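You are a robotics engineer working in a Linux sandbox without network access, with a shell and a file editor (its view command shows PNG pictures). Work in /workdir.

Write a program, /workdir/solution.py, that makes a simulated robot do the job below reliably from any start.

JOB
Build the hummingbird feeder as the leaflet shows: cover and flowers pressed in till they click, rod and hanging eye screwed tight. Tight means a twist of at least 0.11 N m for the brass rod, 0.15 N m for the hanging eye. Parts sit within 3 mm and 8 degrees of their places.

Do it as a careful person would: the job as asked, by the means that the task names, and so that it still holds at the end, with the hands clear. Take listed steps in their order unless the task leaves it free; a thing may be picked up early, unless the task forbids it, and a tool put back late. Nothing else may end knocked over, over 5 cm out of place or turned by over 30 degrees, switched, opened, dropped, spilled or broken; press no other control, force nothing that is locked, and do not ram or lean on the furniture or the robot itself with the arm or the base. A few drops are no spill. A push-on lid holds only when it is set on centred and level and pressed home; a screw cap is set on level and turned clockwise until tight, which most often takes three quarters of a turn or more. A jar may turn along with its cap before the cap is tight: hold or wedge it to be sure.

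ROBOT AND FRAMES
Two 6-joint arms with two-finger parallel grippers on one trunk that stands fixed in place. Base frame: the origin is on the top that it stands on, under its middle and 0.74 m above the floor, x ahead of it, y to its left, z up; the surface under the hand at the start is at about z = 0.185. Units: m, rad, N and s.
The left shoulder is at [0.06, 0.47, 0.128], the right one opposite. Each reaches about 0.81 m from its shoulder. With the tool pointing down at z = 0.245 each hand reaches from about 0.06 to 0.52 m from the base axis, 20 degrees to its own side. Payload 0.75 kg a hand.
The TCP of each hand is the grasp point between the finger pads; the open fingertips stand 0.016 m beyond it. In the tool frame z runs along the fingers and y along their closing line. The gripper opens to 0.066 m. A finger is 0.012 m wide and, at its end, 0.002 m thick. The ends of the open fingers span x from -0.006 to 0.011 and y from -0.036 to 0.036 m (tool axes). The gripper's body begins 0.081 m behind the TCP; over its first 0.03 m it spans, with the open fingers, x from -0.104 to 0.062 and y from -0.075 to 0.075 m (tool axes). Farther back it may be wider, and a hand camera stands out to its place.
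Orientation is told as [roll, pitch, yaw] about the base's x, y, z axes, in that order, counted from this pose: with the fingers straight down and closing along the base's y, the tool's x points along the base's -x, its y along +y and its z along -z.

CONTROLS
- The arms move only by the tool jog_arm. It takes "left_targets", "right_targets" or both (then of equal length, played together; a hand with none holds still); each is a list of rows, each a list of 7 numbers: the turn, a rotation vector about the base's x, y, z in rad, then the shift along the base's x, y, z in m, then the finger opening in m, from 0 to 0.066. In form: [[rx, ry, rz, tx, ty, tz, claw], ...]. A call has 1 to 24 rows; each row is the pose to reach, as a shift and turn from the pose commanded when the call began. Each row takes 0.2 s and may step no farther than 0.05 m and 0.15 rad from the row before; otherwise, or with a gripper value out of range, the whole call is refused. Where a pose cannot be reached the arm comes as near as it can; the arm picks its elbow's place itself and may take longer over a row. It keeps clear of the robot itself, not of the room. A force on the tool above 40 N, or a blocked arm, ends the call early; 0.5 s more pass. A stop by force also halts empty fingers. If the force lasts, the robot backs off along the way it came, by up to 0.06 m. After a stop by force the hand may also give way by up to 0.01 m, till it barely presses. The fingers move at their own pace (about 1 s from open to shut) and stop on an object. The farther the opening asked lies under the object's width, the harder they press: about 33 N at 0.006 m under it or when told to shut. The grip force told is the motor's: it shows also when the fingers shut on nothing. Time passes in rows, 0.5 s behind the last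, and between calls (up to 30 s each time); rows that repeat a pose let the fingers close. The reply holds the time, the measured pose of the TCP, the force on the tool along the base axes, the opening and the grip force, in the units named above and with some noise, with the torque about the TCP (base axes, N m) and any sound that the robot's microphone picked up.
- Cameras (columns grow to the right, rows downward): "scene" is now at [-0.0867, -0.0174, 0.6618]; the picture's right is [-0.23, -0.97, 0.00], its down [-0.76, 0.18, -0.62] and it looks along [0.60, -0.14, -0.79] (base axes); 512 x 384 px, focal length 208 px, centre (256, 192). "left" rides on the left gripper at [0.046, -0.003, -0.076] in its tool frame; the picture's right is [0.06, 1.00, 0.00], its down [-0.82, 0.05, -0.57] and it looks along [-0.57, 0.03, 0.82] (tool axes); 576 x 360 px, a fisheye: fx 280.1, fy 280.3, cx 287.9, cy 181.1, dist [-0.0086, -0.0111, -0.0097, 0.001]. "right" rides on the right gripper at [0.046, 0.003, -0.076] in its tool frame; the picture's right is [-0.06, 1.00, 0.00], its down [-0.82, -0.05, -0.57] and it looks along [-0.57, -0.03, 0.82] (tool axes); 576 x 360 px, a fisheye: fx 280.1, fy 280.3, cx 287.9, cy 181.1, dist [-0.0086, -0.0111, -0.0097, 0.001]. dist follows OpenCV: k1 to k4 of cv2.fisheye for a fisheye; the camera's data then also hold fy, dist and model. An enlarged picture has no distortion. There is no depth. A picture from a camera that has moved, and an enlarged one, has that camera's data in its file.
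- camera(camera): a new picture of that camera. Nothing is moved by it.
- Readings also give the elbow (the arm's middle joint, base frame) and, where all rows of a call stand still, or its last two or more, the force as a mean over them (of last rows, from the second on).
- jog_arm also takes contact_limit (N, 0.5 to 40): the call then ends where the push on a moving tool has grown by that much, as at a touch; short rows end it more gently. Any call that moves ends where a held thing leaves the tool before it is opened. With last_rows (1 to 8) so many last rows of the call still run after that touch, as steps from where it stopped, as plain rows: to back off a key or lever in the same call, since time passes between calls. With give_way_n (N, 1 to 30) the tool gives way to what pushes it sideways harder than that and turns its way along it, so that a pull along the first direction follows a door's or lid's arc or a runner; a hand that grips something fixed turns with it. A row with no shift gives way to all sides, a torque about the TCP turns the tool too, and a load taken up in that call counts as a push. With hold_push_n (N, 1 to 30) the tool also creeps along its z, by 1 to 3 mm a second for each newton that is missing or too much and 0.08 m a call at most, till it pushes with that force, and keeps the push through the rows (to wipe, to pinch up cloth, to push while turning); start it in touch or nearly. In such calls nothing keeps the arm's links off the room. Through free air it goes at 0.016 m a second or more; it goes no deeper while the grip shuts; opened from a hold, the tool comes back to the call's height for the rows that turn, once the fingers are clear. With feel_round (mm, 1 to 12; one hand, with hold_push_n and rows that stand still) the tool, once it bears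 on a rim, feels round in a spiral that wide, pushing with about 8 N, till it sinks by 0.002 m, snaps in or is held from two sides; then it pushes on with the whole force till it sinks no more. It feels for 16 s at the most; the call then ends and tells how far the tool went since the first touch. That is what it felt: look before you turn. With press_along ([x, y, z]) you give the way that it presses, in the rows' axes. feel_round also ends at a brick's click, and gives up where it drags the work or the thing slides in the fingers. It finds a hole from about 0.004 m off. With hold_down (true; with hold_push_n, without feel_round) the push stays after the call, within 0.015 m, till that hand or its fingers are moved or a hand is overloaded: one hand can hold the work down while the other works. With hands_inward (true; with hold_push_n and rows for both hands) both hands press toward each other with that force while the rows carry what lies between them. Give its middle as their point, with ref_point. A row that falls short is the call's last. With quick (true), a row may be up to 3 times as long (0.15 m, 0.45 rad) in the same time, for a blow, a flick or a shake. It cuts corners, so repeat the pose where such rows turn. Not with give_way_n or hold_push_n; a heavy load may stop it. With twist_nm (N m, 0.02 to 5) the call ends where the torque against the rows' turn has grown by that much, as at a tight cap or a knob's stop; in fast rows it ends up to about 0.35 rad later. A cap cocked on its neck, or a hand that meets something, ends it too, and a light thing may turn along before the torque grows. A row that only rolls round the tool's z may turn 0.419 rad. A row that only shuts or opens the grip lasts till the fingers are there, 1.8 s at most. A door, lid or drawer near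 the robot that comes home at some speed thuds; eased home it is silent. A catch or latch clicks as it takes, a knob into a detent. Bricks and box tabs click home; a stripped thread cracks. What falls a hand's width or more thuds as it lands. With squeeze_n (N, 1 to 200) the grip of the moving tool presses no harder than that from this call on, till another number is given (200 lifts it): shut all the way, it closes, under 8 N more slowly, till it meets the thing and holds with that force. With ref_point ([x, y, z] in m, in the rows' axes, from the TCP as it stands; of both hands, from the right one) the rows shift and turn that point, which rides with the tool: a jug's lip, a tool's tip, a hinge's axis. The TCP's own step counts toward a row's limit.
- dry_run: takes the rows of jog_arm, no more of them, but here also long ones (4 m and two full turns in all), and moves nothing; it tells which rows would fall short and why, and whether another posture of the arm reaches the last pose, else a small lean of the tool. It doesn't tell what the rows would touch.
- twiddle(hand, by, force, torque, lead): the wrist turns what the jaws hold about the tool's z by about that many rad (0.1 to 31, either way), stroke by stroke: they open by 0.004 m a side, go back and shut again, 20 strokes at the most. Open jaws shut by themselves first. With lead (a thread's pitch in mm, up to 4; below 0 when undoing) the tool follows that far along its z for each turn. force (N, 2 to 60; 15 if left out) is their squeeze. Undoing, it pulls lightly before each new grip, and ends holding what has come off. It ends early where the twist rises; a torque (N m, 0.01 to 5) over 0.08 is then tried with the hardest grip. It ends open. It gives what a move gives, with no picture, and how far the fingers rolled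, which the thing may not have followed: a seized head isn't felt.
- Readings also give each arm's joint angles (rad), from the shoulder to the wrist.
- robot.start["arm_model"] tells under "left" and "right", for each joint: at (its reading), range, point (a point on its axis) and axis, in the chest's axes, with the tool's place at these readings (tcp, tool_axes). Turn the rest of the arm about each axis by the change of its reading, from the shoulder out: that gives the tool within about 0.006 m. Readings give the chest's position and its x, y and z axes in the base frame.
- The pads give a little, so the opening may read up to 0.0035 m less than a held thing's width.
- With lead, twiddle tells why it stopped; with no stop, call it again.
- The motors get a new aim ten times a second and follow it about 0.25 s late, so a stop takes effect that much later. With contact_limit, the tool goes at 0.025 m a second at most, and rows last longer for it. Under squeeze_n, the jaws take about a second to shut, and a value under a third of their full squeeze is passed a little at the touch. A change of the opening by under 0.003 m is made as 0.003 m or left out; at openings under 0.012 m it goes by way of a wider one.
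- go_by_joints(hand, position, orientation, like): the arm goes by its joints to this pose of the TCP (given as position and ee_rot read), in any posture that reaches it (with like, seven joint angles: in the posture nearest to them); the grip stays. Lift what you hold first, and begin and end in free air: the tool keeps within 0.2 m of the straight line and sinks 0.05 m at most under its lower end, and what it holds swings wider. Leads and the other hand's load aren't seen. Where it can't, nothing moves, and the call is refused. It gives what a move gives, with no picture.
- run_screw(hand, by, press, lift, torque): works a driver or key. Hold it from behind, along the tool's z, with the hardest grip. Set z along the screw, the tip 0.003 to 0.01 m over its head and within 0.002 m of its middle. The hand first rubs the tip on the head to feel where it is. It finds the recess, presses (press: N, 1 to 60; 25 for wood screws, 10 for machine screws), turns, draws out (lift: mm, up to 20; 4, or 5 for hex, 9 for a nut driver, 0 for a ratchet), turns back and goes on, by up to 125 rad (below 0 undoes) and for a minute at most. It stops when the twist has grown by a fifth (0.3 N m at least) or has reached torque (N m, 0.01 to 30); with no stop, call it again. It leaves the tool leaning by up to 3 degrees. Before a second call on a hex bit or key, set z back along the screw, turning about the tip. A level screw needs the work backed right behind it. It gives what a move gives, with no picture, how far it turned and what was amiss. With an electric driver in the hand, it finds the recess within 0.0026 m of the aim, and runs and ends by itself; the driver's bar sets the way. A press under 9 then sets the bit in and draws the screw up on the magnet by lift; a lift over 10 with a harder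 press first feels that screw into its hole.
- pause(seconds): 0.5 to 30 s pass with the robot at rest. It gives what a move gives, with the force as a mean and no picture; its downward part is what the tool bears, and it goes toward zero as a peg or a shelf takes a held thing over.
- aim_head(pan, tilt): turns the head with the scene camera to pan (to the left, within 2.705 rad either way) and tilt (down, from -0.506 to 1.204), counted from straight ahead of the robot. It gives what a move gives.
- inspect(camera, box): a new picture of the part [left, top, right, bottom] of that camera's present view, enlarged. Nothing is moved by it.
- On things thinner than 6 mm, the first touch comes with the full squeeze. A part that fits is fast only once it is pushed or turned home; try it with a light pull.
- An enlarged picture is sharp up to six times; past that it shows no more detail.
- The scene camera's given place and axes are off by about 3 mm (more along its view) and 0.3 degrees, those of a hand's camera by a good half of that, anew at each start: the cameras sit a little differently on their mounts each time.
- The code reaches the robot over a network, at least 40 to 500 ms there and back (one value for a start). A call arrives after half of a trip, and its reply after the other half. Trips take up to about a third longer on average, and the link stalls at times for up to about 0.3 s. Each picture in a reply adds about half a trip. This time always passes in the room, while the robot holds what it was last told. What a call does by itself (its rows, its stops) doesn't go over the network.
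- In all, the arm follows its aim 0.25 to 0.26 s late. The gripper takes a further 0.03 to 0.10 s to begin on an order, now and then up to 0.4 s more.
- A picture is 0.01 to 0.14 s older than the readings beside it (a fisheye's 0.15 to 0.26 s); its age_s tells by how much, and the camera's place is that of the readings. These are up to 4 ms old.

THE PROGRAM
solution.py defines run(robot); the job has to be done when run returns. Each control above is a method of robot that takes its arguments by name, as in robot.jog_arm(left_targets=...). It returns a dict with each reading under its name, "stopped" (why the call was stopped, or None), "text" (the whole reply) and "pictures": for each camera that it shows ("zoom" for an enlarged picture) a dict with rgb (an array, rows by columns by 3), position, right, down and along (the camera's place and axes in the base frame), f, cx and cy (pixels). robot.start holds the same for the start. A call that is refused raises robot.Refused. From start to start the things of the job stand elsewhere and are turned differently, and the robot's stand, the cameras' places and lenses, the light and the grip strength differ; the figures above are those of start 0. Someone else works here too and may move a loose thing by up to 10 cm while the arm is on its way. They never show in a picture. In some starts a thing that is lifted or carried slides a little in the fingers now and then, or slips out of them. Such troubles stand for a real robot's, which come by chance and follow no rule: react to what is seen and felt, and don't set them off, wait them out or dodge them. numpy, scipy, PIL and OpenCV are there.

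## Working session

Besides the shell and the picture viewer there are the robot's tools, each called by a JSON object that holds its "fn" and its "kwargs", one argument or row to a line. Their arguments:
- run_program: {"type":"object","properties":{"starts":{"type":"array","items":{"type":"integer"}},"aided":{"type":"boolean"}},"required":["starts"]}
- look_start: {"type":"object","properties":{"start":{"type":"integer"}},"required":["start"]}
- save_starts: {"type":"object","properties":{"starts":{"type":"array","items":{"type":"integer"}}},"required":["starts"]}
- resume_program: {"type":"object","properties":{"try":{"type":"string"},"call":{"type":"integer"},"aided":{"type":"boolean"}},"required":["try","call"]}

Start 0 reads:
t: 0.0
left_position: [0.3597, 0.6757, 0.2028]
left_ee_rot: [-0.021, 0.032, 0.0]
left_contact_force: [0.8, 0.4, 0.2]
left_ft_torque: [-0.03, 0.07, 0.03]
left_gripper_width: 0.0659
left_grasp_force: 0.1
left_joint angles: [-0.602, 0.042, 0.0, 1.606, -0.002, 1.534, -0.602]
left_elbow: [0.1199, 0.511, 0.4249]
right_position: [0.2882, -0.7548, 0.2483]
right_ee_rot: [0.026, 0.023, -0.002]
right_contact_force: [-0.9, 0.3, -0.8]
right_ft_torque: [-0.02, -0.04, 0.0]
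right_gripper_width: 0.0659
right_grasp_force: 0.1
right_joint angles: [-0.894, 0.045, 0.0, 1.45, -0.002, 1.682, -0.894]
right_elbow: [0.106, -0.527, 0.4249]
chest position: [0.0, -0.0001, 0.1281]
chest axes: [[1.0, -0.0004, 0.0], [0.0004, 1.0, 0.0], [0.0, 0.0, 1.0]]
head pan, tilt: [-0.234, 0.904]
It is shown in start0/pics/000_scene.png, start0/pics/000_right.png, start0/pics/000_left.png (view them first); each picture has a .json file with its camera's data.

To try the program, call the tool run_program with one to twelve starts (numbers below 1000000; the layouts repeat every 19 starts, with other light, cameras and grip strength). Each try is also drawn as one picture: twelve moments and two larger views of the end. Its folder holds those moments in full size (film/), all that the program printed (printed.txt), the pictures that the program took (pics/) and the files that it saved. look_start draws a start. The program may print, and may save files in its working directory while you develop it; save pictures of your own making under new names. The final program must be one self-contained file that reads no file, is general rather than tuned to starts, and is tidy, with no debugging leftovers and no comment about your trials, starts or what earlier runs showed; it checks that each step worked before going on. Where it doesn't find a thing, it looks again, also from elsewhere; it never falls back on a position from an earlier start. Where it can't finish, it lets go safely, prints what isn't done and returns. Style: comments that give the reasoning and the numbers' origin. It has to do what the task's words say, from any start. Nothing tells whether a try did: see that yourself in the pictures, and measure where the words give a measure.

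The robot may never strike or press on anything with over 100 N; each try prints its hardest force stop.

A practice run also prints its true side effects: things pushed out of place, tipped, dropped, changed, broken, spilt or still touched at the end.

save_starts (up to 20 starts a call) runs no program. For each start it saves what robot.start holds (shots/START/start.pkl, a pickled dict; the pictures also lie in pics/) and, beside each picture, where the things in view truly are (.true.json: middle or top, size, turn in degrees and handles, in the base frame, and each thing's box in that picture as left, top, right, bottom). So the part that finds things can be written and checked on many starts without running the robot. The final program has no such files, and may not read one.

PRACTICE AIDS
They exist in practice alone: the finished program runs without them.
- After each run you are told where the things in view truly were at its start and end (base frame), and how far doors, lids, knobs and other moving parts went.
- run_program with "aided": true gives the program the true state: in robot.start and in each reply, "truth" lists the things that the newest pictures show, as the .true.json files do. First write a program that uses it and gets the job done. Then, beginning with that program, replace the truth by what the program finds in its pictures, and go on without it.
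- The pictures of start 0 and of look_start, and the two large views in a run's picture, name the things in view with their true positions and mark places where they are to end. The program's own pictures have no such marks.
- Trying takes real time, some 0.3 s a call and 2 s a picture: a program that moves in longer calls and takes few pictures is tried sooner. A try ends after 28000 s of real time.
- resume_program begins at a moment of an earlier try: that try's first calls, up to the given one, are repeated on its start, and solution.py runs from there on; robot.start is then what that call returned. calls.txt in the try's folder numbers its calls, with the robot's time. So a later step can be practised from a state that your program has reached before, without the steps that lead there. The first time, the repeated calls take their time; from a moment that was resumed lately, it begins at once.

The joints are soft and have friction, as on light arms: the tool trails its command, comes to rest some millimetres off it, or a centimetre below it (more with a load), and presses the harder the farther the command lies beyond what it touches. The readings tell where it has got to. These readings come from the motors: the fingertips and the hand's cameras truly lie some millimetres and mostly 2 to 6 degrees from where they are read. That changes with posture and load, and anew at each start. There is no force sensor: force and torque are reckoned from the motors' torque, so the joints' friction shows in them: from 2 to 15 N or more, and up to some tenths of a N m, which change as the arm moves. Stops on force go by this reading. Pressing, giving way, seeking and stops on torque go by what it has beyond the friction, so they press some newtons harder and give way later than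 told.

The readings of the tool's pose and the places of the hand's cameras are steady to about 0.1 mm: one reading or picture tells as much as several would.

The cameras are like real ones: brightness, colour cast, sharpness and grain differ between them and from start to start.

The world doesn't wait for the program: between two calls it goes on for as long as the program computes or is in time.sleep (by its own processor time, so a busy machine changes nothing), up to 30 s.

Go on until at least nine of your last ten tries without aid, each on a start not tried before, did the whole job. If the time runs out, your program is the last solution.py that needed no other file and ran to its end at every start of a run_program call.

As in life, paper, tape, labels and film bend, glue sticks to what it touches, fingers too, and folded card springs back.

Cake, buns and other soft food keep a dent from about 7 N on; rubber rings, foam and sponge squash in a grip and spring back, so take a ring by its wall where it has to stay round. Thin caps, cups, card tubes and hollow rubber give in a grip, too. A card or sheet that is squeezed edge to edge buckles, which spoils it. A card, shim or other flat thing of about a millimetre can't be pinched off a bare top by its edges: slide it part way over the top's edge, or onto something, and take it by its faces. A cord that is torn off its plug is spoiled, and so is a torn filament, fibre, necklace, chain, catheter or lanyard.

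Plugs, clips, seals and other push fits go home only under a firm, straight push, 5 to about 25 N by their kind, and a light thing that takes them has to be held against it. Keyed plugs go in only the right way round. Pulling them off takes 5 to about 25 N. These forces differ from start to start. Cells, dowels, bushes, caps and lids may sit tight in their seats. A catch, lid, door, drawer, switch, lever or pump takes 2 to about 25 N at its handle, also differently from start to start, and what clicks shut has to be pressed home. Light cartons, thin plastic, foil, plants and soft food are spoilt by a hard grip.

```bash
cd /workdir; ls -laR . | head -50; cat start0/pics/*.json; nproc; free -g; python3 -c "import cv2, scipy, numpy; print(cv2.__version__, scipy.__version__, numpy.__version__)"; python3 --version
```

```text
.:
total 16
drwxr-xr-x  4 agent agent 4096 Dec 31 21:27 .
drwxr-xr-x 22 root  root  4096 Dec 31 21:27 ..
drwxr-xr-x  2 agent agent 4096 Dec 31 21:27 pics
drwxr-xr-x  3 agent agent 4096 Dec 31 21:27 start0

./pics:
total 8
drwxr-xr-x 2 agent agent 4096 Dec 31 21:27 .
drwxr-xr-x 4 agent agent 4096 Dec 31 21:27 ..

./start0:
total 12
drwxr-xr-x 3 agent agent 4096 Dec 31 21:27 .
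drwxr-xr-x 4 agent agent 4096 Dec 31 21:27 ..
drwxr-xr-x 2 agent agent 4096 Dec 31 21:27 pics

./start0/pics:
total 852
drwxr-xr-x 2 agent agent   4096 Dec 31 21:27 .
drwxr-xr-x 3 agent agent   4096 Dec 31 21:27 ..
-rw-r--r-- 1 agent agent    274 Jan  1  1970 000_left.json
-rw-r--r-- 1 agent agent 272851 Jan  1  1970 000_left.png
-rw-r--r-- 1 agent agent    276 Jan  1  1970 000_right.json
-rw-r--r-- 1 agent agent 232608 Jan  1  1970 000_right.png
-rw-r--r-- 1 agent agent    201 Jan  1  1970 000_scene.json
-rw-r--r-- 1 agent agent 340294 Jan  1  1970 000_scene.png
{"position": [0.3157, 0.674, 0.2804], "right": [-0.0606, 0.998, -0.0178], "down": [0.8348, 0.0604, 0.5473], "along": [0.5473, 0.0183, -0.8367], "f": 280.1, "cx": 287.9, "cy": 181.1, "fy": 280.3, "dist": [-0.0086, -0.0111, -0.0097, 0.001], "model": "fisheye", "age_s": 0.212}{"position": [0.2431, -0.7535, 0.325], "right": [0.0618, 0.9978, 0.0261], "down": [0.8291, -0.0659, 0.5551], "along": [0.5556, -0.0127, -0.8314], "f": 280.1, "cx": 287.9, "cy": 181.1, "fy": 280.3, "dist": [-0.0086, -0.0111, -0.0097, 0.001], "model": "fisheye", "age_s": 0.216}{"position": [-0.0867, -0.0174, 0.6618], "right": [-0.2319, -0.9727, 0.0], "down": [-0.7642, 0.1822, -0.6187], "along": [0.6018, -0.1435, -0.7857], "f": 208.2, "cx": 256.0, "cy": 192.0, "age_s": 0.037}2
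               total        used        free      shared  buff/cache   available
Mem:               3           0           3           0           0           3
Swap:              0           0           0
4.12.0 1.16.1 2.3.5
Python 3.13.15
```

View /workdir/start0/pics/000_scene.png

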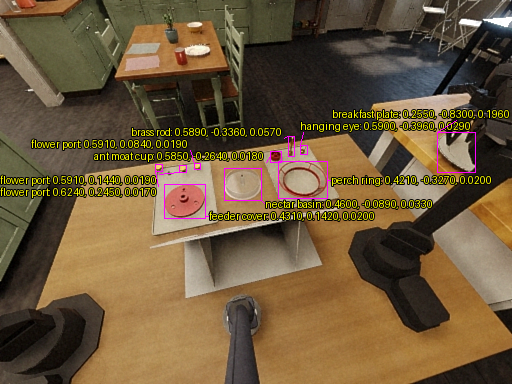

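View /workdir/start0/pics/000_right.png

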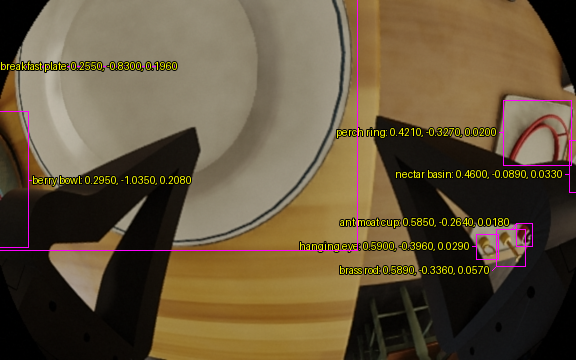

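View /workdir/start0/pics/000_left.png

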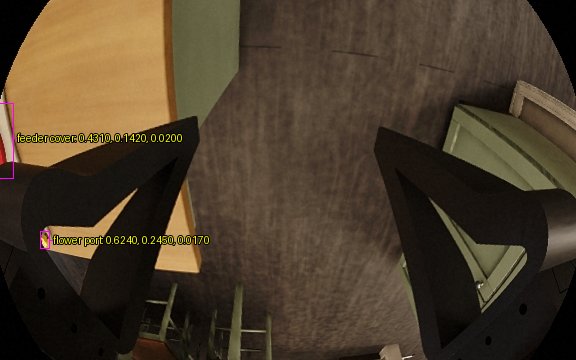

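{"fn": "save_starts", "kwargs": {
  "starts": [0,1,2,3,4,5,6,7,8,9,10,11,12,13,14,15,16,17,18]
}}

```text
shots/0: start.pkl, pics/000_scene.true.json, pics/000_right.true.json, pics/000_left.true.json
shots/1: start.pkl, pics/000_scene.true.json, pics/000_right.true.json, pics/000_left.true.json
shots/2: start.pkl, pics/000_scene.true.json, pics/000_right.true.json, pics/000_left.true.json
shots/3: start.pkl, pics/000_scene.true.json, pics/000_right.true.json, pics/000_left.true.json
shots/4: start.pkl, pics/000_scene.true.json, pics/000_right.true.json, pics/000_left.true.json
shots/5: start.pkl, pics/000_scene.true.json, pics/000_right.true.json, pics/000_left.true.json
shots/6: start.pkl, pics/000_scene.true.json, pics/000_right.true.json, pics/000_left.true.json
shots/7: start.pkl, pics/000_scene.true.json, pics/000_right.true.json, pics/000_left.true.json
shots/8: start.pkl, pics/000_scene.true.json, pics/000_right.true.json, pics/000_left.true.json
shots/9: start.pkl, pics/000_scene.true.json, pics/000_right.true.json, pics/000_left.true.json
shots/10: start.pkl, pics/000_scene.true.json, pics/000_right.true.json, pics/000_left.true.json
shots/11: start.pkl, pics/000_scene.true.json, pics/000_right.true.json, pics/000_left.true.json
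shots/12: start.pkl, pics/000_scene.true.json, pics/000_right.true.json, pics/000_left.true.json
shots/13: start.pkl, pics/000_scene.true.json, pics/000_right.true.json, pics/000_left.true.json
shots/14: start.pkl, pics/000_scene.true.json, pics/000_right.true.json, pics/000_left.true.json
shots/15: start.pkl, pics/000_scene.true.json, pics/000_right.true.json, pics/000_left.true.json
start 16: the simulator could not run this start; take another
start 17: the simulator could not run this start; take another
shots/18: start.pkl, pics/000_scene.true.json, pics/000_right.true.json, pics/000_left.true.json
```

{"fn": "look_start", "kwargs": {
  "start": 1
}}

```text
t: 0.0
left_position: [0.2961, 0.1949, 0.2983]
left_ee_rot: [0.007, 0.005, -0.002]
left_contact_force: [0.3, -0.9, -0.6]
left_ft_torque: [-0.02, 0.0, -0.04]
left_gripper_width: 0.066
left_grasp_force: 0.0
left_joint angles: [0.86, 0.045, 0.0, 1.279, 0.0, 1.826, 0.86]
left_elbow: [0.108, 0.414, 0.4249]
right_position: [0.3484, -0.6948, 0.2505]
right_ee_rot: [0.023, 0.03, 0.0]
right_contact_force: [0.6, -0.3, 0.9]
right_ft_torque: [0.0, -0.03, -0.03]
right_gripper_width: 0.066
right_grasp_force: 0.1
right_joint angles: [-0.661, 0.049, 0.0, 1.438, -0.002, 1.693, -0.661]
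right_elbow: [0.118, -0.516, 0.4249]
chest position: [0.0001, 0.0001, 0.128]
chest axes: [[1.0, -0.0004, 0.0], [0.0004, 1.0, 0.0], [0.0, 0.0, 1.0]]
head pan, tilt: [-0.058, 0.778]
pictures: runs/002_start1/pics/000_scene.png, runs/002_start1/pics/000_right.png, runs/002_start1/pics/000_left.png
```

```bash
cd /workdir; cat shots/0/pics/000_scene.true.json; echo; python3 -c "
import pickle,numpy as np
d=pickle.load(open('shots/0/start.pkl','rb'))
for k,v in d.items():
    if k=='pictures':
        for c,p in v.items(): print(c,{a:(b.shape if hasattr(b,'shape') else b) for a,b in p.items()})
    else: print(k,repr(v))
"
```

```text
{"time_s": 0.0, "things": [{"name": "nectar basin", "centre": [0.46, -0.089, 0.033], "size": [0.152, 0.152, 0.065], "yaw": -67.0, "tilt": 0, "foot_top_z": [0.0, 0.065], "box": [224, 168, 261, 200]}, {"name": "perch ring", "centre": [0.421, -0.327, 0.02], "size": [0.2, 0.2, 0.03], "yaw": 91.0, "tilt": 0, "foot_top_z": [0.005, 0.035], "box": [278, 161, 327, 198]}, {"name": "ant moat cup", "centre": [0.585, -0.264, 0.018], "size": [0.048, 0.048, 0.026], "yaw": 91.0, "tilt": 0, "foot_top_z": [0.005, 0.031], "box": [270, 151, 281, 162]}, {"name": "feeder cover", "centre": [0.431, 0.142, 0.02], "size": [0.148, 0.148, 0.03], "yaw": 90.0, "tilt": 0, "foot_top_z": [0.005, 0.035], "box": [164, 184, 205, 218]}, {"name": "flower port", "centre": [0.591, 0.084, 0.019], "size": [0.029, 0.029, 0.023], "yaw": 90.0, "tilt": 0, "foot_top_z": [0.007, 0.03], "box": [194, 163, 200, 169]}, {"name": "flower port", "centre": [0.591, 0.144, 0.019], "size": [0.029, 0.029, 0.023], "yaw": 90.0, "tilt": 0, "foot_top_z": [0.007, 0.03], "box": [179, 165, 186, 172]}, {"name": "flower port", "centre": [0.624, 0.245, 0.017], "size": [0.029, 0.029, 0.023], "yaw": -80.0, "tilt":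 0, "foot_top_z": [0.005, 0.028], "box": [155, 164, 162, 171]}, {"name": "brass rod", "centre": [0.589, -0.336, 0.057], "size": [0.022, 0.022, 0.103], "yaw": 91.0, "tilt": 0, "foot_top_z": [0.005, 0.108], "box": [288, 136, 294, 156]}, {"name": "hanging eye", "centre": [0.59, -0.396, 0.029], "size": [0.033, 0.022, 0.047], "yaw": 91.0, "tilt": 0, "foot_top_z": [0.005, 0.052], "box": [300, 145, 307, 154]}, {"name": "breakfast plate", "centre": [0.255, -0.83, 0.196], "size": [0.22, 0.22, 0.022], "yaw": 180.0, "tilt": 0, "foot_top_z": [0.185, 0.207], "box": [437, 132, 475, 172]}, {"name": "berry bowl", "centre": [0.295, -1.035, 0.208], "size": [0.124, 0.121, 0.046], "yaw": 180.0, "tilt": 0, "foot_top_z": [0.185, 0.231]}]}
stopped None
text 't: 0.0\nleft_position: [0.3597, 0.6757, 0.2028]\nleft_ee_rot: [-0.021, 0.032, 0.0]\nleft_contact_force: [0.8, 0.4, 0.2]\nleft_ft_torque: [-0.03, 0.07, 0.03]\nleft_gripper_width: 0.0659\nleft_grasp_force: 0.1\nleft_joint angles: [-0.602, 0.042, 0.0, 1.606, -0.002, 1.534, -0.602]\nleft_elbow: [0.1199, 0.511, 0.4249]\nright_position: [0.2882, -0.7548, 0.2483]\nright_ee_rot: [0.026, 0.023, -0.002]\nright_contact_force: [-0.9, 0.3, -0.8]\nright_ft_torque: [-0.02, -0.04, 0.0]\nright_gripper_width: 0.0659\nright_grasp_force: 0.1\nright_joint angles: [-0.894, 0.045, 0.0, 1.45, -0.002, 1.682, -0.894]\nright_elbow: [0.106, -0.527, 0.4249]\nchest position: [0.0, -0.0001, 0.1281]\nchest axes: [[1.0, -0.0004, 0.0], [0.0004, 1.0, 0.0], [0.0, 0.0, 1.0]]\nhead pan, tilt: [-0.234, 0.904]'
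t 0.0
left_position [0.3597, 0.6757, 0.2028]
left_ee_rot [-0.021, 0.032, 0.0]
left_contact_force [0.8, 0.4, 0.2]
left_ft_torque [-0.03, 0.07, 0.03]
left_gripper_width 0.0659
left_grasp_force 0.1
left_joint angles [-0.602, 0.042, 0.0, 1.606, -0.002, 1.534, -0.602]
left_elbow [0.1199, 0.511, 0.4249]
right_position [0.2882, -0.7548, 0.2483]
right_ee_rot [0.026, 0.023, -0.002]
right_contact_force [-0.9, 0.3, -0.8]
right_ft_torque [-0.02, -0.04, 0.0]
right_gripper_width 0.0659
right_grasp_force 0.1
right_joint angles [-0.894, 0.045, 0.0, 1.45, -0.002, 1.682, -0.894]
right_elbow [0.106, -0.527, 0.4249]
chest position [0.0, -0.0001, 0.1281]
chest axes [[1.0, -0.0004, 0.0], [0.0004, 1.0, 0.0], [0.0, 0.0, 1.0]]
head pan, tilt [-0.234, 0.904]
scene {'position': (3,), 'right': (3,), 'down': (3,), 'along': (3,), 'f': 208.2, 'cx': 256.0, 'cy': 192.0, 'age_s': 0.037, 'rgb': (384, 512, 3)}
right {'position': (3,), 'right': (3,), 'down': (3,), 'along': (3,), 'f': 280.1, 'cx': 287.9, 'cy': 181.1, 'fy': 280.3, 'dist': (4,), 'model': 'fisheye', 'age_s': 0.216, 'rgb': (360, 576, 3)}
left {'position': (3,), 'right': (3,), 'down': (3,), 'along': (3,), 'f': 280.1, 'cx': 287.9, 'cy': 181.1, 'fy': 280.3, 'dist': (4,), 'model': 'fisheye', 'age_s': 0.212, 'rgb': (360, 576, 3)}
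arm_model {'left': {'at': [-0.60161, 0.04171, 0.00017, 1.60518, -0.00157, 1.53345, -0.60144], 'range': [[-3.05433, 3.05433], [-1.81514, 1.22173], [0.0, 0.0], [0.03491, 3.10669], [-3.05433, 3.05433], [-1.8326, 2.19911], [-3.05433, 3.05433]], 'point': [[0.06, 0.47, -0.048], [0.06, 0.47, 0.0], [0.06, 0.47, 0.0], [0.1194, 0.5108, 0.2973], [0.2838, 0.6236, 0.2821], [0.366, 0.6801, 0.2745], [0.3625, 0.6779, 0.1698]], 'axis': [[0.0, 0.0, -1.0], [-0.566, 0.8244, 0.0], [0.0, 0.0, 0.0], [-0.566, 0.8244, 0.0], [-0.822, -0.5643, 0.076], [-0.5659, 0.8245, 0.0016], [0.0329, 0.0207, 0.9992]], 'slides': [False, False, False, False, False, False, False], 'tcp': [0.3595, 0.6759, 0.0749], 'tool_axes': [[-0.9995, -0.0006, 0.0321], [-0.0013, 0.9998, -0.0206], [-0.0321, -0.0207, -0.9993]]}, 'right': {'at': [-0.89396, 0.0452, 0.0, 1.44967, -0.00157, 1.68215, -0.89361], 'range': [[-3.05433, 3.05433], [-1.81514, 1.22173], [0.0, 0.0], [0.03491, 3.10669], [-3.05433, 3.05433], [-1.8326, 2.19911], [-3.05433, 3.05433]], 'point': [[0.06, -0.47, -0.048], [0.06, -0.47, 0.0], [0.06, -0.47, 0.0], [0.1058, -0.5269, 0.297], [0.2307, -0.6824, 0.3122], [0.2931, -0.7601, 0.3198], [0.2907, -0.7573, 0.2151]], 'axis': [[0.0, 0.0, 1.0], [0.7795, 0.6264, 0.0], [0.0, 0.0, 0.0], [0.7795, 0.6264, 0.0], [0.6246, -0.7773, 0.0758], [0.7796, 0.6263, -0.0016], [-0.0235, 0.0267, -0.9994]], 'slides': [False, False, False, False, False, False, False], 'tcp': [0.2885, -0.7548, 0.1202], 'tool_axes': [[-0.9997, 0.001, 0.0227], [0.0016, 0.9996, 0.0267], [-0.0227, 0.0267, -0.9994]]}}
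```

View /workdir/runs/002_start1/pics/000_scene.png

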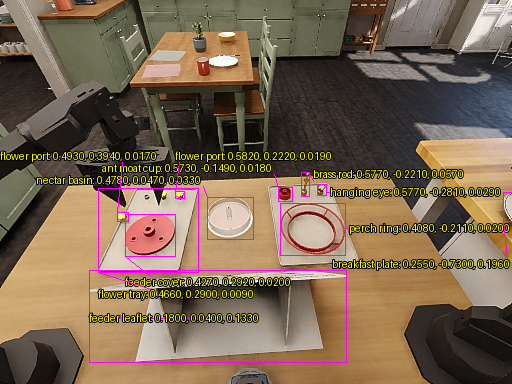

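View /workdir/runs/002_start1/pics/000_left.png

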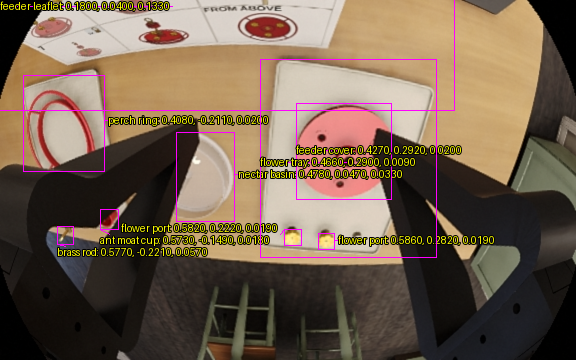

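```bash
cd /workdir; python3 -c "
import json,pickle
for s in list(range(16))+[18]:
    print('--- start',s)
    seen={}
    for c in ['scene','left','right']:
        for t in json.load(open(f'shots/{s}/pics/000_{c}.true.json'))['things']:
            seen[(t['name'],tuple(t['centre']))]=t
    d=pickle.load(open(f'shots/{s}/start.pkl','rb'))
    print('L',d['left_position'],'R',d['right_position'],d['head pan, tilt'],d['chest position'])
    for k,t in seen.items():
        print('  ',t['name'],t['centre'],t['size'],t['yaw'],t['tilt'],t['foot_top_z'], {a:b for a,b in t.items() if a not in ('name','centre','size','yaw','tilt','foot_top_z','box')})
"; ls shots/0/pics
```

```text
--- start 0
L [0.3597, 0.6757, 0.2028] R [0.2882, -0.7548, 0.2483] [-0.234, 0.904] [0.0, -0.0001, 0.1281]
   nectar basin [0.46, -0.089, 0.033] [0.152, 0.152, 0.065] -67.0 0 [0.0, 0.065] {}
   perch ring [0.421, -0.327, 0.02] [0.2, 0.2, 0.03] 91.0 0 [0.005, 0.035] {}
   ant moat cup [0.585, -0.264, 0.018] [0.048, 0.048, 0.026] 91.0 0 [0.005, 0.031] {}
   feeder cover [0.431, 0.142, 0.02] [0.148, 0.148, 0.03] 90.0 0 [0.005, 0.035] {}
   flower port [0.591, 0.084, 0.019] [0.029, 0.029, 0.023] 90.0 0 [0.007, 0.03] {}
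   flower port [0.591, 0.144, 0.019] [0.029, 0.029, 0.023] 90.0 0 [0.007, 0.03] {}
   flower port [0.624, 0.245, 0.017] [0.029, 0.029, 0.023] -80.0 0 [0.005, 0.028] {}
   brass rod [0.589, -0.336, 0.057] [0.022, 0.022, 0.103] 91.0 0 [0.005, 0.108] {}
   hanging eye [0.59, -0.396, 0.029] [0.033, 0.022, 0.047] 91.0 0 [0.005, 0.052] {}
   breakfast plate [0.255, -0.83, 0.196] [0.22, 0.22, 0.022] 180.0 0 [0.185, 0.207] {}
   berry bowl [0.295, -1.035, 0.208] [0.124, 0.121, 0.046] 180.0 0 [0.185, 0.231] {}
--- start 1
L [0.2961, 0.1949, 0.2983] R [0.3484, -0.6948, 0.2505] [-0.058, 0.778] [0.0001, 0.0001, 0.128]
   nectar basin [0.478, 0.047, 0.033] [0.152, 0.152, 0.065] 71.0 0 [0.0, 0.065] {}
   perch ring [0.408, -0.211, 0.02] [0.2, 0.2, 0.03] 91.0 0 [0.005, 0.035] {}
   ant moat cup [0.573, -0.149, 0.018] [0.048, 0.048, 0.026] 91.0 0 [0.005, 0.031] {}
   feeder cover [0.427, 0.292, 0.02] [0.148, 0.148, 0.03] 86.0 0 [0.005, 0.035] {}
   flower port [0.582, 0.222, 0.019] [0.029, 0.029, 0.023] 86.0 0 [0.007, 0.03] {}
   flower port [0.586, 0.282, 0.019] [0.029, 0.029, 0.023] 86.0 0 [0.007, 0.03] {}
   flower port [0.493, 0.394, 0.017] [0.029, 0.029, 0.023] -99.0 0 [0.005, 0.028] {}
   brass rod [0.577, -0.221, 0.057] [0.022, 0.022, 0.103] 91.0 0 [0.005, 0.108] {}
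   hanging eye [0.577, -0.281, 0.029] [0.033, 0.022, 0.047] 91.0 0 [0.005, 0.052] {}
   breakfast plate [0.255, -0.73, 0.196] [0.22, 0.22, 0.022] 180.0 0 [0.185, 0.207] {}
   berry bowl [0.295, -0.935, 0.208] [0.124, 0.121, 0.046] 180.0 0 [0.185, 0.231] {}
   feeder leaflet [0.18, 0.04, 0.133] [0.42, 0.193, 0.265] 90.0 0 [0.0, 0.265] {}
   flower tray [0.466, 0.29, 0.009] [0.23, 0.33, 0.017] 86.0 0 [0.0, 0.017] {}
--- start 2
L [0.3664, 0.2024, 0.2166] R [0.3308, -0.1265, 0.2171] [-0.035, 0.888] [-0.0, -0.0002, 0.1282]
   nectar basin [0.465, 0.037, 0.033] [0.152, 0.152, 0.065] 128.0 0 [0.0, 0.065] {}
   perch ring [0.432, -0.251, 0.02] [0.2, 0.2, 0.03] 91.0 0 [0.005, 0.035] {}
   ant moat cup [0.597, -0.189, 0.018] [0.048, 0.048, 0.026] 91.0 0 [0.005, 0.031] {}
   feeder cover [0.436, 0.292, 0.02] [0.148, 0.148, 0.03] 85.0 0 [0.005, 0.035] {}
   flower port [0.59, 0.219, 0.019] [0.029, 0.029, 0.023] 85.0 0 [0.007, 0.03] {}
   flower port [0.595, 0.278, 0.019] [0.029, 0.029, 0.023] 85.0 0 [0.007, 0.03] {}
   flower port [0.625, 0.351, 0.017] [0.029, 0.029, 0.023] -21.0 0 [0.005, 0.028] {}
   brass rod [0.6, -0.261, 0.057] [0.022, 0.022, 0.103] 91.0 0 [0.005, 0.108] {}
   hanging eye [0.601, -0.321, 0.029] [0.033, 0.022, 0.047] 91.0 0 [0.005, 0.052] {}
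   feeder leaflet [0.183, 0.095, 0.133] [0.42, 0.193, 0.265] 91.0 0 [0.0, 0.265] {}
   flower tray [0.475, 0.289, 0.009] [0.23, 0.33, 0.017] 85.0 0 [0.0, 0.017] {}
   perch tray [0.482, -0.25, 0.007] [0.23, 0.33, 0.013] 91.0 0 [0.0, 0.013] {}
--- start 3
L [0.3784, 0.1792, 0.2174] R [0.3262, -0.7185, 0.2315] [-0.131, 0.693] [0.0001, 0.0, 0.128]
   nectar basin [0.569, 0.005, 0.033] [0.152, 0.152, 0.065] -111.0 0 [0.0, 0.065] {}
   perch ring [0.418, -0.283, 0.02] [0.2, 0.2, 0.03] 88.0 0 [0.005, 0.035] {}
   ant moat cup [0.585, -0.229, 0.018] [0.048, 0.048, 0.026] 88.0 0 [0.005, 0.031] {}
   feeder cover [0.451, 0.237, 0.02] [0.148, 0.148, 0.03] 89.0 0 [0.005, 0.035] {}
   flower port [0.61, 0.176, 0.019] [0.029, 0.029, 0.023] 89.0 0 [0.007, 0.03] {}
   flower port [0.611, 0.236, 0.019] [0.029, 0.029, 0.023] 89.0 0 [0.007, 0.03] {}
   flower port [0.55, 0.406, 0.012] [0.029, 0.029, 0.023] 123.0 0 [0.0, 0.023] {}
   brass rod [0.585, -0.301, 0.057] [0.022, 0.022, 0.103] 88.0 0 [0.005, 0.108] {}
   hanging eye [0.583, -0.361, 0.029] [0.033, 0.022, 0.047] 88.0 0 [0.005, 0.052] {}
   breakfast plate [0.255, -0.78, 0.196] [0.22, 0.22, 0.022] 180.0 0 [0.185, 0.207] {}
   flower tray [0.491, 0.237, 0.009] [0.23, 0.33, 0.017] 89.0 0 [0.0, 0.017] {}
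   feeder leaflet [0.181, 0.048, 0.133] [0.42, 0.193, 0.265] 91.0 0 [0.0, 0.265] {}
   berry bowl [0.295, -0.985, 0.208] [0.124, 0.121, 0.046] 180.0 0 [0.185, 0.231] {}
--- start 4
L [0.3735, 0.1888, 0.2164] R [0.3407, -0.0969, 0.2163] [-0.169, 1.119] [0.0, -0.0, 0.128]
   nectar basin [0.172, 0.009, 0.033] [0.152, 0.152, 0.065] -4.0 0 [0.0, 0.065] {}
   perch ring [0.018, -0.215, 0.02] [0.2, 0.2, 0.03] 91.0 0 [0.005, 0.035] {}
   ant moat cup [0.182, -0.151, 0.018] [0.048, 0.048, 0.026] 91.0 0 [0.005, 0.031] {}
   feeder cover [0.027, 0.245, 0.02] [0.148, 0.148, 0.03] 91.0 0 [0.005, 0.035] {}
   flower port [0.188, 0.188, 0.019] [0.029, 0.029, 0.023] 91.0 0 [0.007, 0.03] {}
   flower port [0.187, 0.248, 0.019] [0.029, 0.029, 0.023] 91.0 0 [0.007, 0.03] {}
   flower port [0.214, 0.341, 0.017] [0.029, 0.029, 0.023] 87.0 0 [0.005, 0.028] {}
   brass rod [0.187, -0.223, 0.057] [0.022, 0.022, 0.103] 91.0 0 [0.005, 0.108] {}
   hanging eye [0.188, -0.283, 0.029] [0.033, 0.022, 0.047] 91.0 0 [0.005, 0.052] {}
   perch tray [0.068, -0.213, 0.007] [0.23, 0.33, 0.013] 91.0 0 [0.0, 0.013] {}
   flower tray [0.067, 0.245, 0.009] [0.23, 0.33, 0.017] 91.0 0 [0.0, 0.017] {}
--- start 5
L [0.3242, 0.1426, 0.217] R [0.2567, -0.6557, 0.31] [-0.073, 0.85] [0.0, 0.0002, 0.128]
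   nectar basin [0.489, -0.014, 0.033] [0.152, 0.152, 0.065] 44.0 0 [0.0, 0.065] {}
   perch ring [0.427, -0.27, 0.02] [0.2, 0.2, 0.03] 86.0 0 [0.005, 0.035] {}
   ant moat cup [0.596, -0.222, 0.018] [0.048, 0.048, 0.026] 86.0 0 [0.005, 0.031] {}
   feeder cover [0.425, 0.24, 0.02] [0.148, 0.148, 0.03] 90.0 0 [0.005, 0.035] {}
   flower port [0.585, 0.181, 0.019] [0.029, 0.029, 0.023] 90.0 0 [0.007, 0.03] {}
   flower port [0.585, 0.241, 0.019] [0.029, 0.029, 0.023] 90.0 0 [0.007, 0.03] {}
   flower port [0.517, 0.389, 0.012] [0.029, 0.029, 0.023] 97.0 0 [0.0, 0.023] {}
   brass rod [0.593, -0.294, 0.057] [0.022, 0.022, 0.103] 86.0 0 [0.005, 0.108] {}
   hanging eye [0.589, -0.354, 0.029] [0.033, 0.022, 0.047] 86.0 0 [0.005, 0.052] {}
   breakfast plate [0.255, -0.78, 0.196] [0.22, 0.22, 0.022] 180.0 0 [0.185, 0.207] {}
000_left.json
000_left.png
000_left.true.json
000_right.json
000_right.png
000_right.true.json
000_scene.json
000_scene.png
000_scene.true.jsonTraceback (most recent call last):
  File "<string>", line 12, in <module>
    print('  ',t['name'],t['centre'],t['size'],t['yaw'],t['tilt'],t['foot_top_z'], {a:b for a,b in t.items() if a not in ('name','centre','size','yaw','tilt','foot_top_z','box')})
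                                     ~^^^^^^^^
KeyError: 'size'
```

```bash
cd /workdir; mkdir -p tmp; python3 -c "
import pickle,cv2,numpy as np
ims=[]
for s in list(range(16))+[18]:
    d=pickle.load(open(f'shots/{s}/start.pkl','rb'))
    im=d['pictures']['scene']['rgb'][...,::-1].copy() if 'pictures' in d else None
    cv2.putText(im,str(s),(5,20),0,0.7,(0,255,255),2)
    ims.append(im)
ims.append(ims[0]*0)
cv2.imwrite('tmp/a.png',np.vstack([np.hstack(ims[i*3:i*3+3]) for i in range(3)]))
cv2.imwrite('tmp/b.png',np.vstack([np.hstack(ims[9+i*3:9+i*3+3]) for i in range(3)]))
"
```

```text
(no output)
```

```bash
cd /workdir; python3 -c "
import json,pickle
for s in list(range(4,16))+[18]:
    print('--- start',s)
    seen={}
    for c in ['scene','left','right']:
        for t in json.load(open(f'shots/{s}/pics/000_{c}.true.json'))['things']:
            seen[(t['name'],tuple(t.get('centre',[])))]=t
    d=pickle.load(open(f'shots/{s}/start.pkl','rb'))
    print('L',d['left_position'],'R',d['right_position'],d['head pan, tilt'],d['scene']['position'] if 'scene' in d else '')
    for k,t in seen.items():
        if 'size' not in t: print('   ',t); continue
        print('  ',t['name'],t['centre'],t['yaw'],t['tilt'] or '', {a:b for a,b in t.items() if a not in ('name','centre','size','yaw','tilt','foot_top_z','box')} or '')
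"
```

```text
--- start 4
L [0.3735, 0.1888, 0.2164] R [0.3407, -0.0969, 0.2163] [-0.169, 1.119] 
   nectar basin [0.172, 0.009, 0.033] -4.0  
   perch ring [0.018, -0.215, 0.02] 91.0  
   ant moat cup [0.182, -0.151, 0.018] 91.0  
   feeder cover [0.027, 0.245, 0.02] 91.0  
   flower port [0.188, 0.188, 0.019] 91.0  
   flower port [0.187, 0.248, 0.019] 91.0  
   flower port [0.214, 0.341, 0.017] 87.0  
   brass rod [0.187, -0.223, 0.057] 91.0  
   hanging eye [0.188, -0.283, 0.029] 91.0  
   perch tray [0.068, -0.213, 0.007] 91.0  
   flower tray [0.067, 0.245, 0.009] 91.0  
--- start 5
L [0.3242, 0.1426, 0.217] R [0.2567, -0.6557, 0.31] [-0.073, 0.85] 
   nectar basin [0.489, -0.014, 0.033] 44.0  
   perch ring [0.427, -0.27, 0.02] 86.0  
   ant moat cup [0.596, -0.222, 0.018] 86.0  
   feeder cover [0.425, 0.24, 0.02] 90.0  
   flower port [0.585, 0.181, 0.019] 90.0  
   flower port [0.585, 0.241, 0.019] 90.0  
   flower port [0.517, 0.389, 0.012] 97.0  
   brass rod [0.593, -0.294, 0.057] 86.0  
   hanging eye [0.589, -0.354, 0.029] 86.0  
   breakfast plate [0.255, -0.78, 0.196] 180.0  
    {'name': 'blender speed dial', 'centre': [0.102, -0.8, 0.27], 'handles': [[0.101, -0.8, 0.27]], 'moves': 'turns', 'axis': [-1.0, 0.0, -0.06], 'pivot': [0.091, -0.8, 0.269], 'now': 0.0, 'shut_open': [0.0, 120.0], 'box': [39, -62, 76, -21]}
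   feeder leaflet [0.18, -0.01, 0.133] 90.0  
   flower tray [0.465, 0.24, 0.009] 90.0  
   blender [0.01, -0.8, 0.26] 90.0  
   berry bowl [0.295, -0.985, 0.208] 180.0  
--- start 6
L [0.3298, 0.1307, 0.2478] R [0.3705, -0.1947, 0.2171] [-0.016, 0.983] 
   nectar basin [0.532, -0.008, 0.033] 102.0  
   perch ring [0.415, -0.245, 0.02] 90.0  
   ant moat cup [0.58, -0.186, 0.018] 90.0  
   feeder cover [0.422, 0.24, 0.02] 91.0  
   flower port [0.583, 0.184, 0.019] 91.0  
   flower port [0.582, 0.244, 0.019] 91.0  
   flower port [0.574, 0.34, 0.017] 48.0  
   brass rod [0.583, -0.258, 0.057] 90.0  
   hanging eye [0.582, -0.318, 0.029] 90.0  
   perch tray [0.465, -0.245, 0.007] 90.0  
   feeder leaflet [0.18, -0.01, 0.133] 90.0  
   flower tray [0.462, 0.241, 0.009] 91.0  
--- start 7
L [0.377, 0.1823, 0.2174] R [0.269, -0.6369, 0.2091] [-0.094, 0.915] 
   nectar basin [0.499, 0.063, 0.033] -95.0  
   perch ring [0.429, -0.225, 0.02] 88.0  
   ant moat cup [0.597, -0.172, 0.018] 88.0  
   feeder cover [0.445, 0.304, 0.02] 89.0  
   flower port [0.604, 0.243, 0.019] 89.0  
   flower port [0.605, 0.303, 0.019] 89.0  
   flower port [0.575, 0.394, 0.017] -104.0  
   brass rod [0.597, -0.244, 0.057] 88.0  
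   hanging eye [0.594, -0.304, 0.029] 88.0  
   breakfast plate [0.254, -0.726, 0.196] -178.0  
   flower tray [0.485, 0.304, 0.009] 89.0  
   feeder leaflet [0.18, 0.003, 0.133] 94.0  
   berry bowl [0.295, -0.935, 0.208] 180.0  
--- start 8
L [0.3215, 0.1493, 0.2774] R [0.2574, -0.6549, 0.3083] [-0.164, 0.922] 
   nectar basin [0.498, -0.035, 0.033] -171.0  
   perch ring [0.42, -0.27, 0.02] 91.0  
   ant moat cup [0.583, -0.206, 0.018] 91.0  
   feeder cover [0.435, 0.245, 0.02] 90.0  
   flower port [0.595, 0.185, 0.019] 90.0  
   flower port [0.595, 0.245, 0.019] 90.0  
   flower port [0.524, 0.387, 0.012] -161.0  
   brass rod [0.588, -0.278, 0.057] 91.0  
   hanging eye [0.589, -0.338, 0.029] 91.0  
   breakfast plate [0.255, -0.78, 0.196] 180.0  
   feeder leaflet [0.179, -0.003, 0.133] 88.0  
   blender [0.01, -0.8, 0.26] 90.0  
   flower tray [0.475, 0.245, 0.009] 90.0  
   berry bowl [0.295, -0.985, 0.208] 180.0  
--- start 9
L [0.3789, 0.1785, 0.2165] R [0.3363, -0.7089, 0.2475] [-0.087, 0.764] 
   nectar basin [0.564, 0.014, 0.033] -180.0  
   perch ring [0.41, -0.254, 0.02] 89.0  
   ant moat cup [0.576, -0.197, 0.018] 89.0  
   feeder cover [0.432, 0.267, 0.02] 93.0  
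   flower port [0.595, 0.216, 0.019] 93.0  
   flower port [0.592, 0.276, 0.019] 93.0  
   flower port [0.586, 0.403, 0.01] 11.0 52 
   brass rod [0.578, -0.269, 0.057] 89.0  
   hanging eye [0.577, -0.329, 0.029] 89.0  
   breakfast plate [0.255, -0.73, 0.196] 180.0  
   berry bowl [0.295, -0.935, 0.208] 180.0  
   flower tray [0.472, 0.269, 0.009] 93.0  
   feeder leaflet [0.179, 0.052, 0.133] 90.0  
--- start 10
L [0.3211, 0.7248, 0.2368] R [0.3347, -0.7123, 0.2695] [0.024, 0.833] 
   nectar basin [0.466, 0.003, 0.033] -72.0  
   perch ring [0.421, -0.247, 0.02] 83.0  
   ant moat cup [0.593, -0.208, 0.018] 83.0  
   feeder cover [0.441, 0.305, 0.02] 90.0  
   flower port [0.601, 0.246, 0.019] 90.0  
   flower port [0.601, 0.306, 0.019] 90.0  
   flower port [0.62, 0.369, 0.017] 39.0  
   brass rod [0.586, -0.28, 0.057] 83.0  
   hanging eye [0.579, -0.339, 0.029] 83.0  
   breakfast plate [0.255, -0.73, 0.196] 180.0  
   berry bowl [0.295, -0.935, 0.208] 180.0  
--- start 11
L [0.3451, 0.0788, 0.2162] R [0.3715, -0.192, 0.2169] [-0.03, 0.906] 
   nectar basin [0.572, -0.097, 0.033] -11.0  
   perch ring [0.421, -0.345, 0.02] 92.0  
   ant moat cup [0.584, -0.28, 0.018] 92.0  
   feeder cover [0.422, 0.202, 0.02] 88.0  
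   flower port [0.58, 0.137, 0.019] 88.0  
   flower port [0.582, 0.197, 0.019] 88.0  
   flower port [0.577, 0.289, 0.017] -145.0  
   brass rod [0.589, -0.352, 0.057] 92.0  
   hanging eye [0.591, -0.412, 0.029] 92.0  
   feeder leaflet [0.178, 0.032, 0.133] 90.0  
   flower tray [0.462, 0.201, 0.009] 88.0  
   perch tray [0.471, -0.344, 0.007] 92.0  
--- start 12
L [0.3214, 0.1499, 0.2495] R [0.3293, -0.131, 0.264] [-0.117, 0.799] 
   nectar basin [0.468, 0.004, 0.033] 79.0  
   perch ring [0.414, -0.249, 0.02] 89.0  
   ant moat cup [0.58, -0.191, 0.018] 89.0  
   feeder cover [0.434, 0.258, 0.02] 89.0  
   flower port [0.592, 0.194, 0.019] 89.0  
   flower port [0.593, 0.254, 0.019] 89.0  
   flower port [0.538, 0.352, 0.017] -88.0  
   brass rod [0.582, -0.263, 0.057] 89.0  
   hanging eye [0.581, -0.323, 0.029] 89.0  
   feeder leaflet [0.182, -0.035, 0.133] 90.0  
   flower tray [0.474, 0.257, 0.009] 89.0  
   perch tray [0.464, -0.25, 0.007] 89.0  
--- start 13
L [0.3308, 0.1269, 0.2164] R [0.3312, -0.1259, 0.2398] [-0.003, 0.744] 
   nectar basin [0.474, -0.035, 0.033] 106.0  
   perch ring [0.444, -0.293, 0.02] 92.0  
   ant moat cup [0.607, -0.229, 0.018] 92.0  
   feeder cover [0.431, 0.253, 0.02] 88.0  
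   flower port [0.589, 0.188, 0.019] 88.0  
   flower port [0.591, 0.248, 0.019] 88.0  
   flower port [0.539, 0.339, 0.017] 107.0  
   brass rod [0.612, -0.3, 0.057] 92.0  
   hanging eye [0.614, -0.36, 0.029] 92.0  
   feeder leaflet [0.2, -0.105, 0.133] 89.0  
   flower tray [0.471, 0.251, 0.009] 88.0  
   perch tray [0.494, -0.292, 0.007] 92.0  
--- start 14
L [0.3216, 0.1491, 0.2626] R [0.3631, -0.2071, 0.218] [-0.072, 0.929] 
   nectar basin [0.518, -0.029, 0.033] -31.0  
   perch ring [0.435, -0.292, 0.02] 93.0  
   ant moat cup [0.596, -0.223, 0.018] 93.0  
   feeder cover [0.42, 0.258, 0.02] 90.0  
   flower port [0.58, 0.198, 0.019] 90.0  
   flower port [0.58, 0.258, 0.019] 90.0  
   flower port [0.523, 0.33, 0.017] -87.0  
   brass rod [0.604, -0.294, 0.057] 93.0  
   hanging eye [0.607, -0.354, 0.029] 93.0  
   feeder leaflet [0.178, 0.063, 0.133] 88.0  
   perch tray [0.485, -0.289, 0.007] 93.0  
   flower tray [0.46, 0.258, 0.009] 90.0  
--- start 15
L [0.3403, 0.0995, 0.2476] R [0.3197, -0.728, 0.2682] [0.056, 1.061] 
   nectar basin [0.518, -0.047, 0.033] -76.0  
   perch ring [0.425, -0.317, 0.02] 99.0  
   ant moat cup [0.579, -0.232, 0.018] 99.0  
   feeder cover [0.433, 0.203, 0.02] 93.0  
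   flower port [0.596, 0.151, 0.019] 93.0  
   flower port [0.593, 0.211, 0.019] 93.0  
   brass rod [0.593, -0.302, 0.057] 99.0  
   hanging eye [0.602, -0.362, 0.029] 99.0  
   breakfast plate [0.255, -0.78, 0.196] 180.0  
   feeder leaflet [0.18, -0.01, 0.133] 90.0  
   berry bowl [0.295, -0.985, 0.208] 180.0  
   flower tray [0.473, 0.205, 0.009] 93.0  
--- start 18
L [0.3092, 0.7368, 0.2447] R [0.3432, -0.0884, 0.2452] [-0.068, 0.867] 
   nectar basin [0.476, 0.061, 0.033] 12.0  
   perch ring [0.418, -0.22, 0.02] 86.0  
   ant moat cup [0.587, -0.172, 0.018] 86.0  
   feeder cover [0.425, 0.293, 0.02] 92.0  
   flower port [0.587, 0.237, 0.019] 92.0  
   flower port [0.585, 0.297, 0.019] 92.0  
   flower port [0.544, 0.374, 0.017] 158.0  
   brass rod [0.585, -0.244, 0.057] 86.0  
   hanging eye [0.581, -0.304, 0.029] 86.0  
   feeder leaflet [0.18, -0.031, 0.133] 90.0  
   perch tray [0.468, -0.223, 0.007] 86.0  
```

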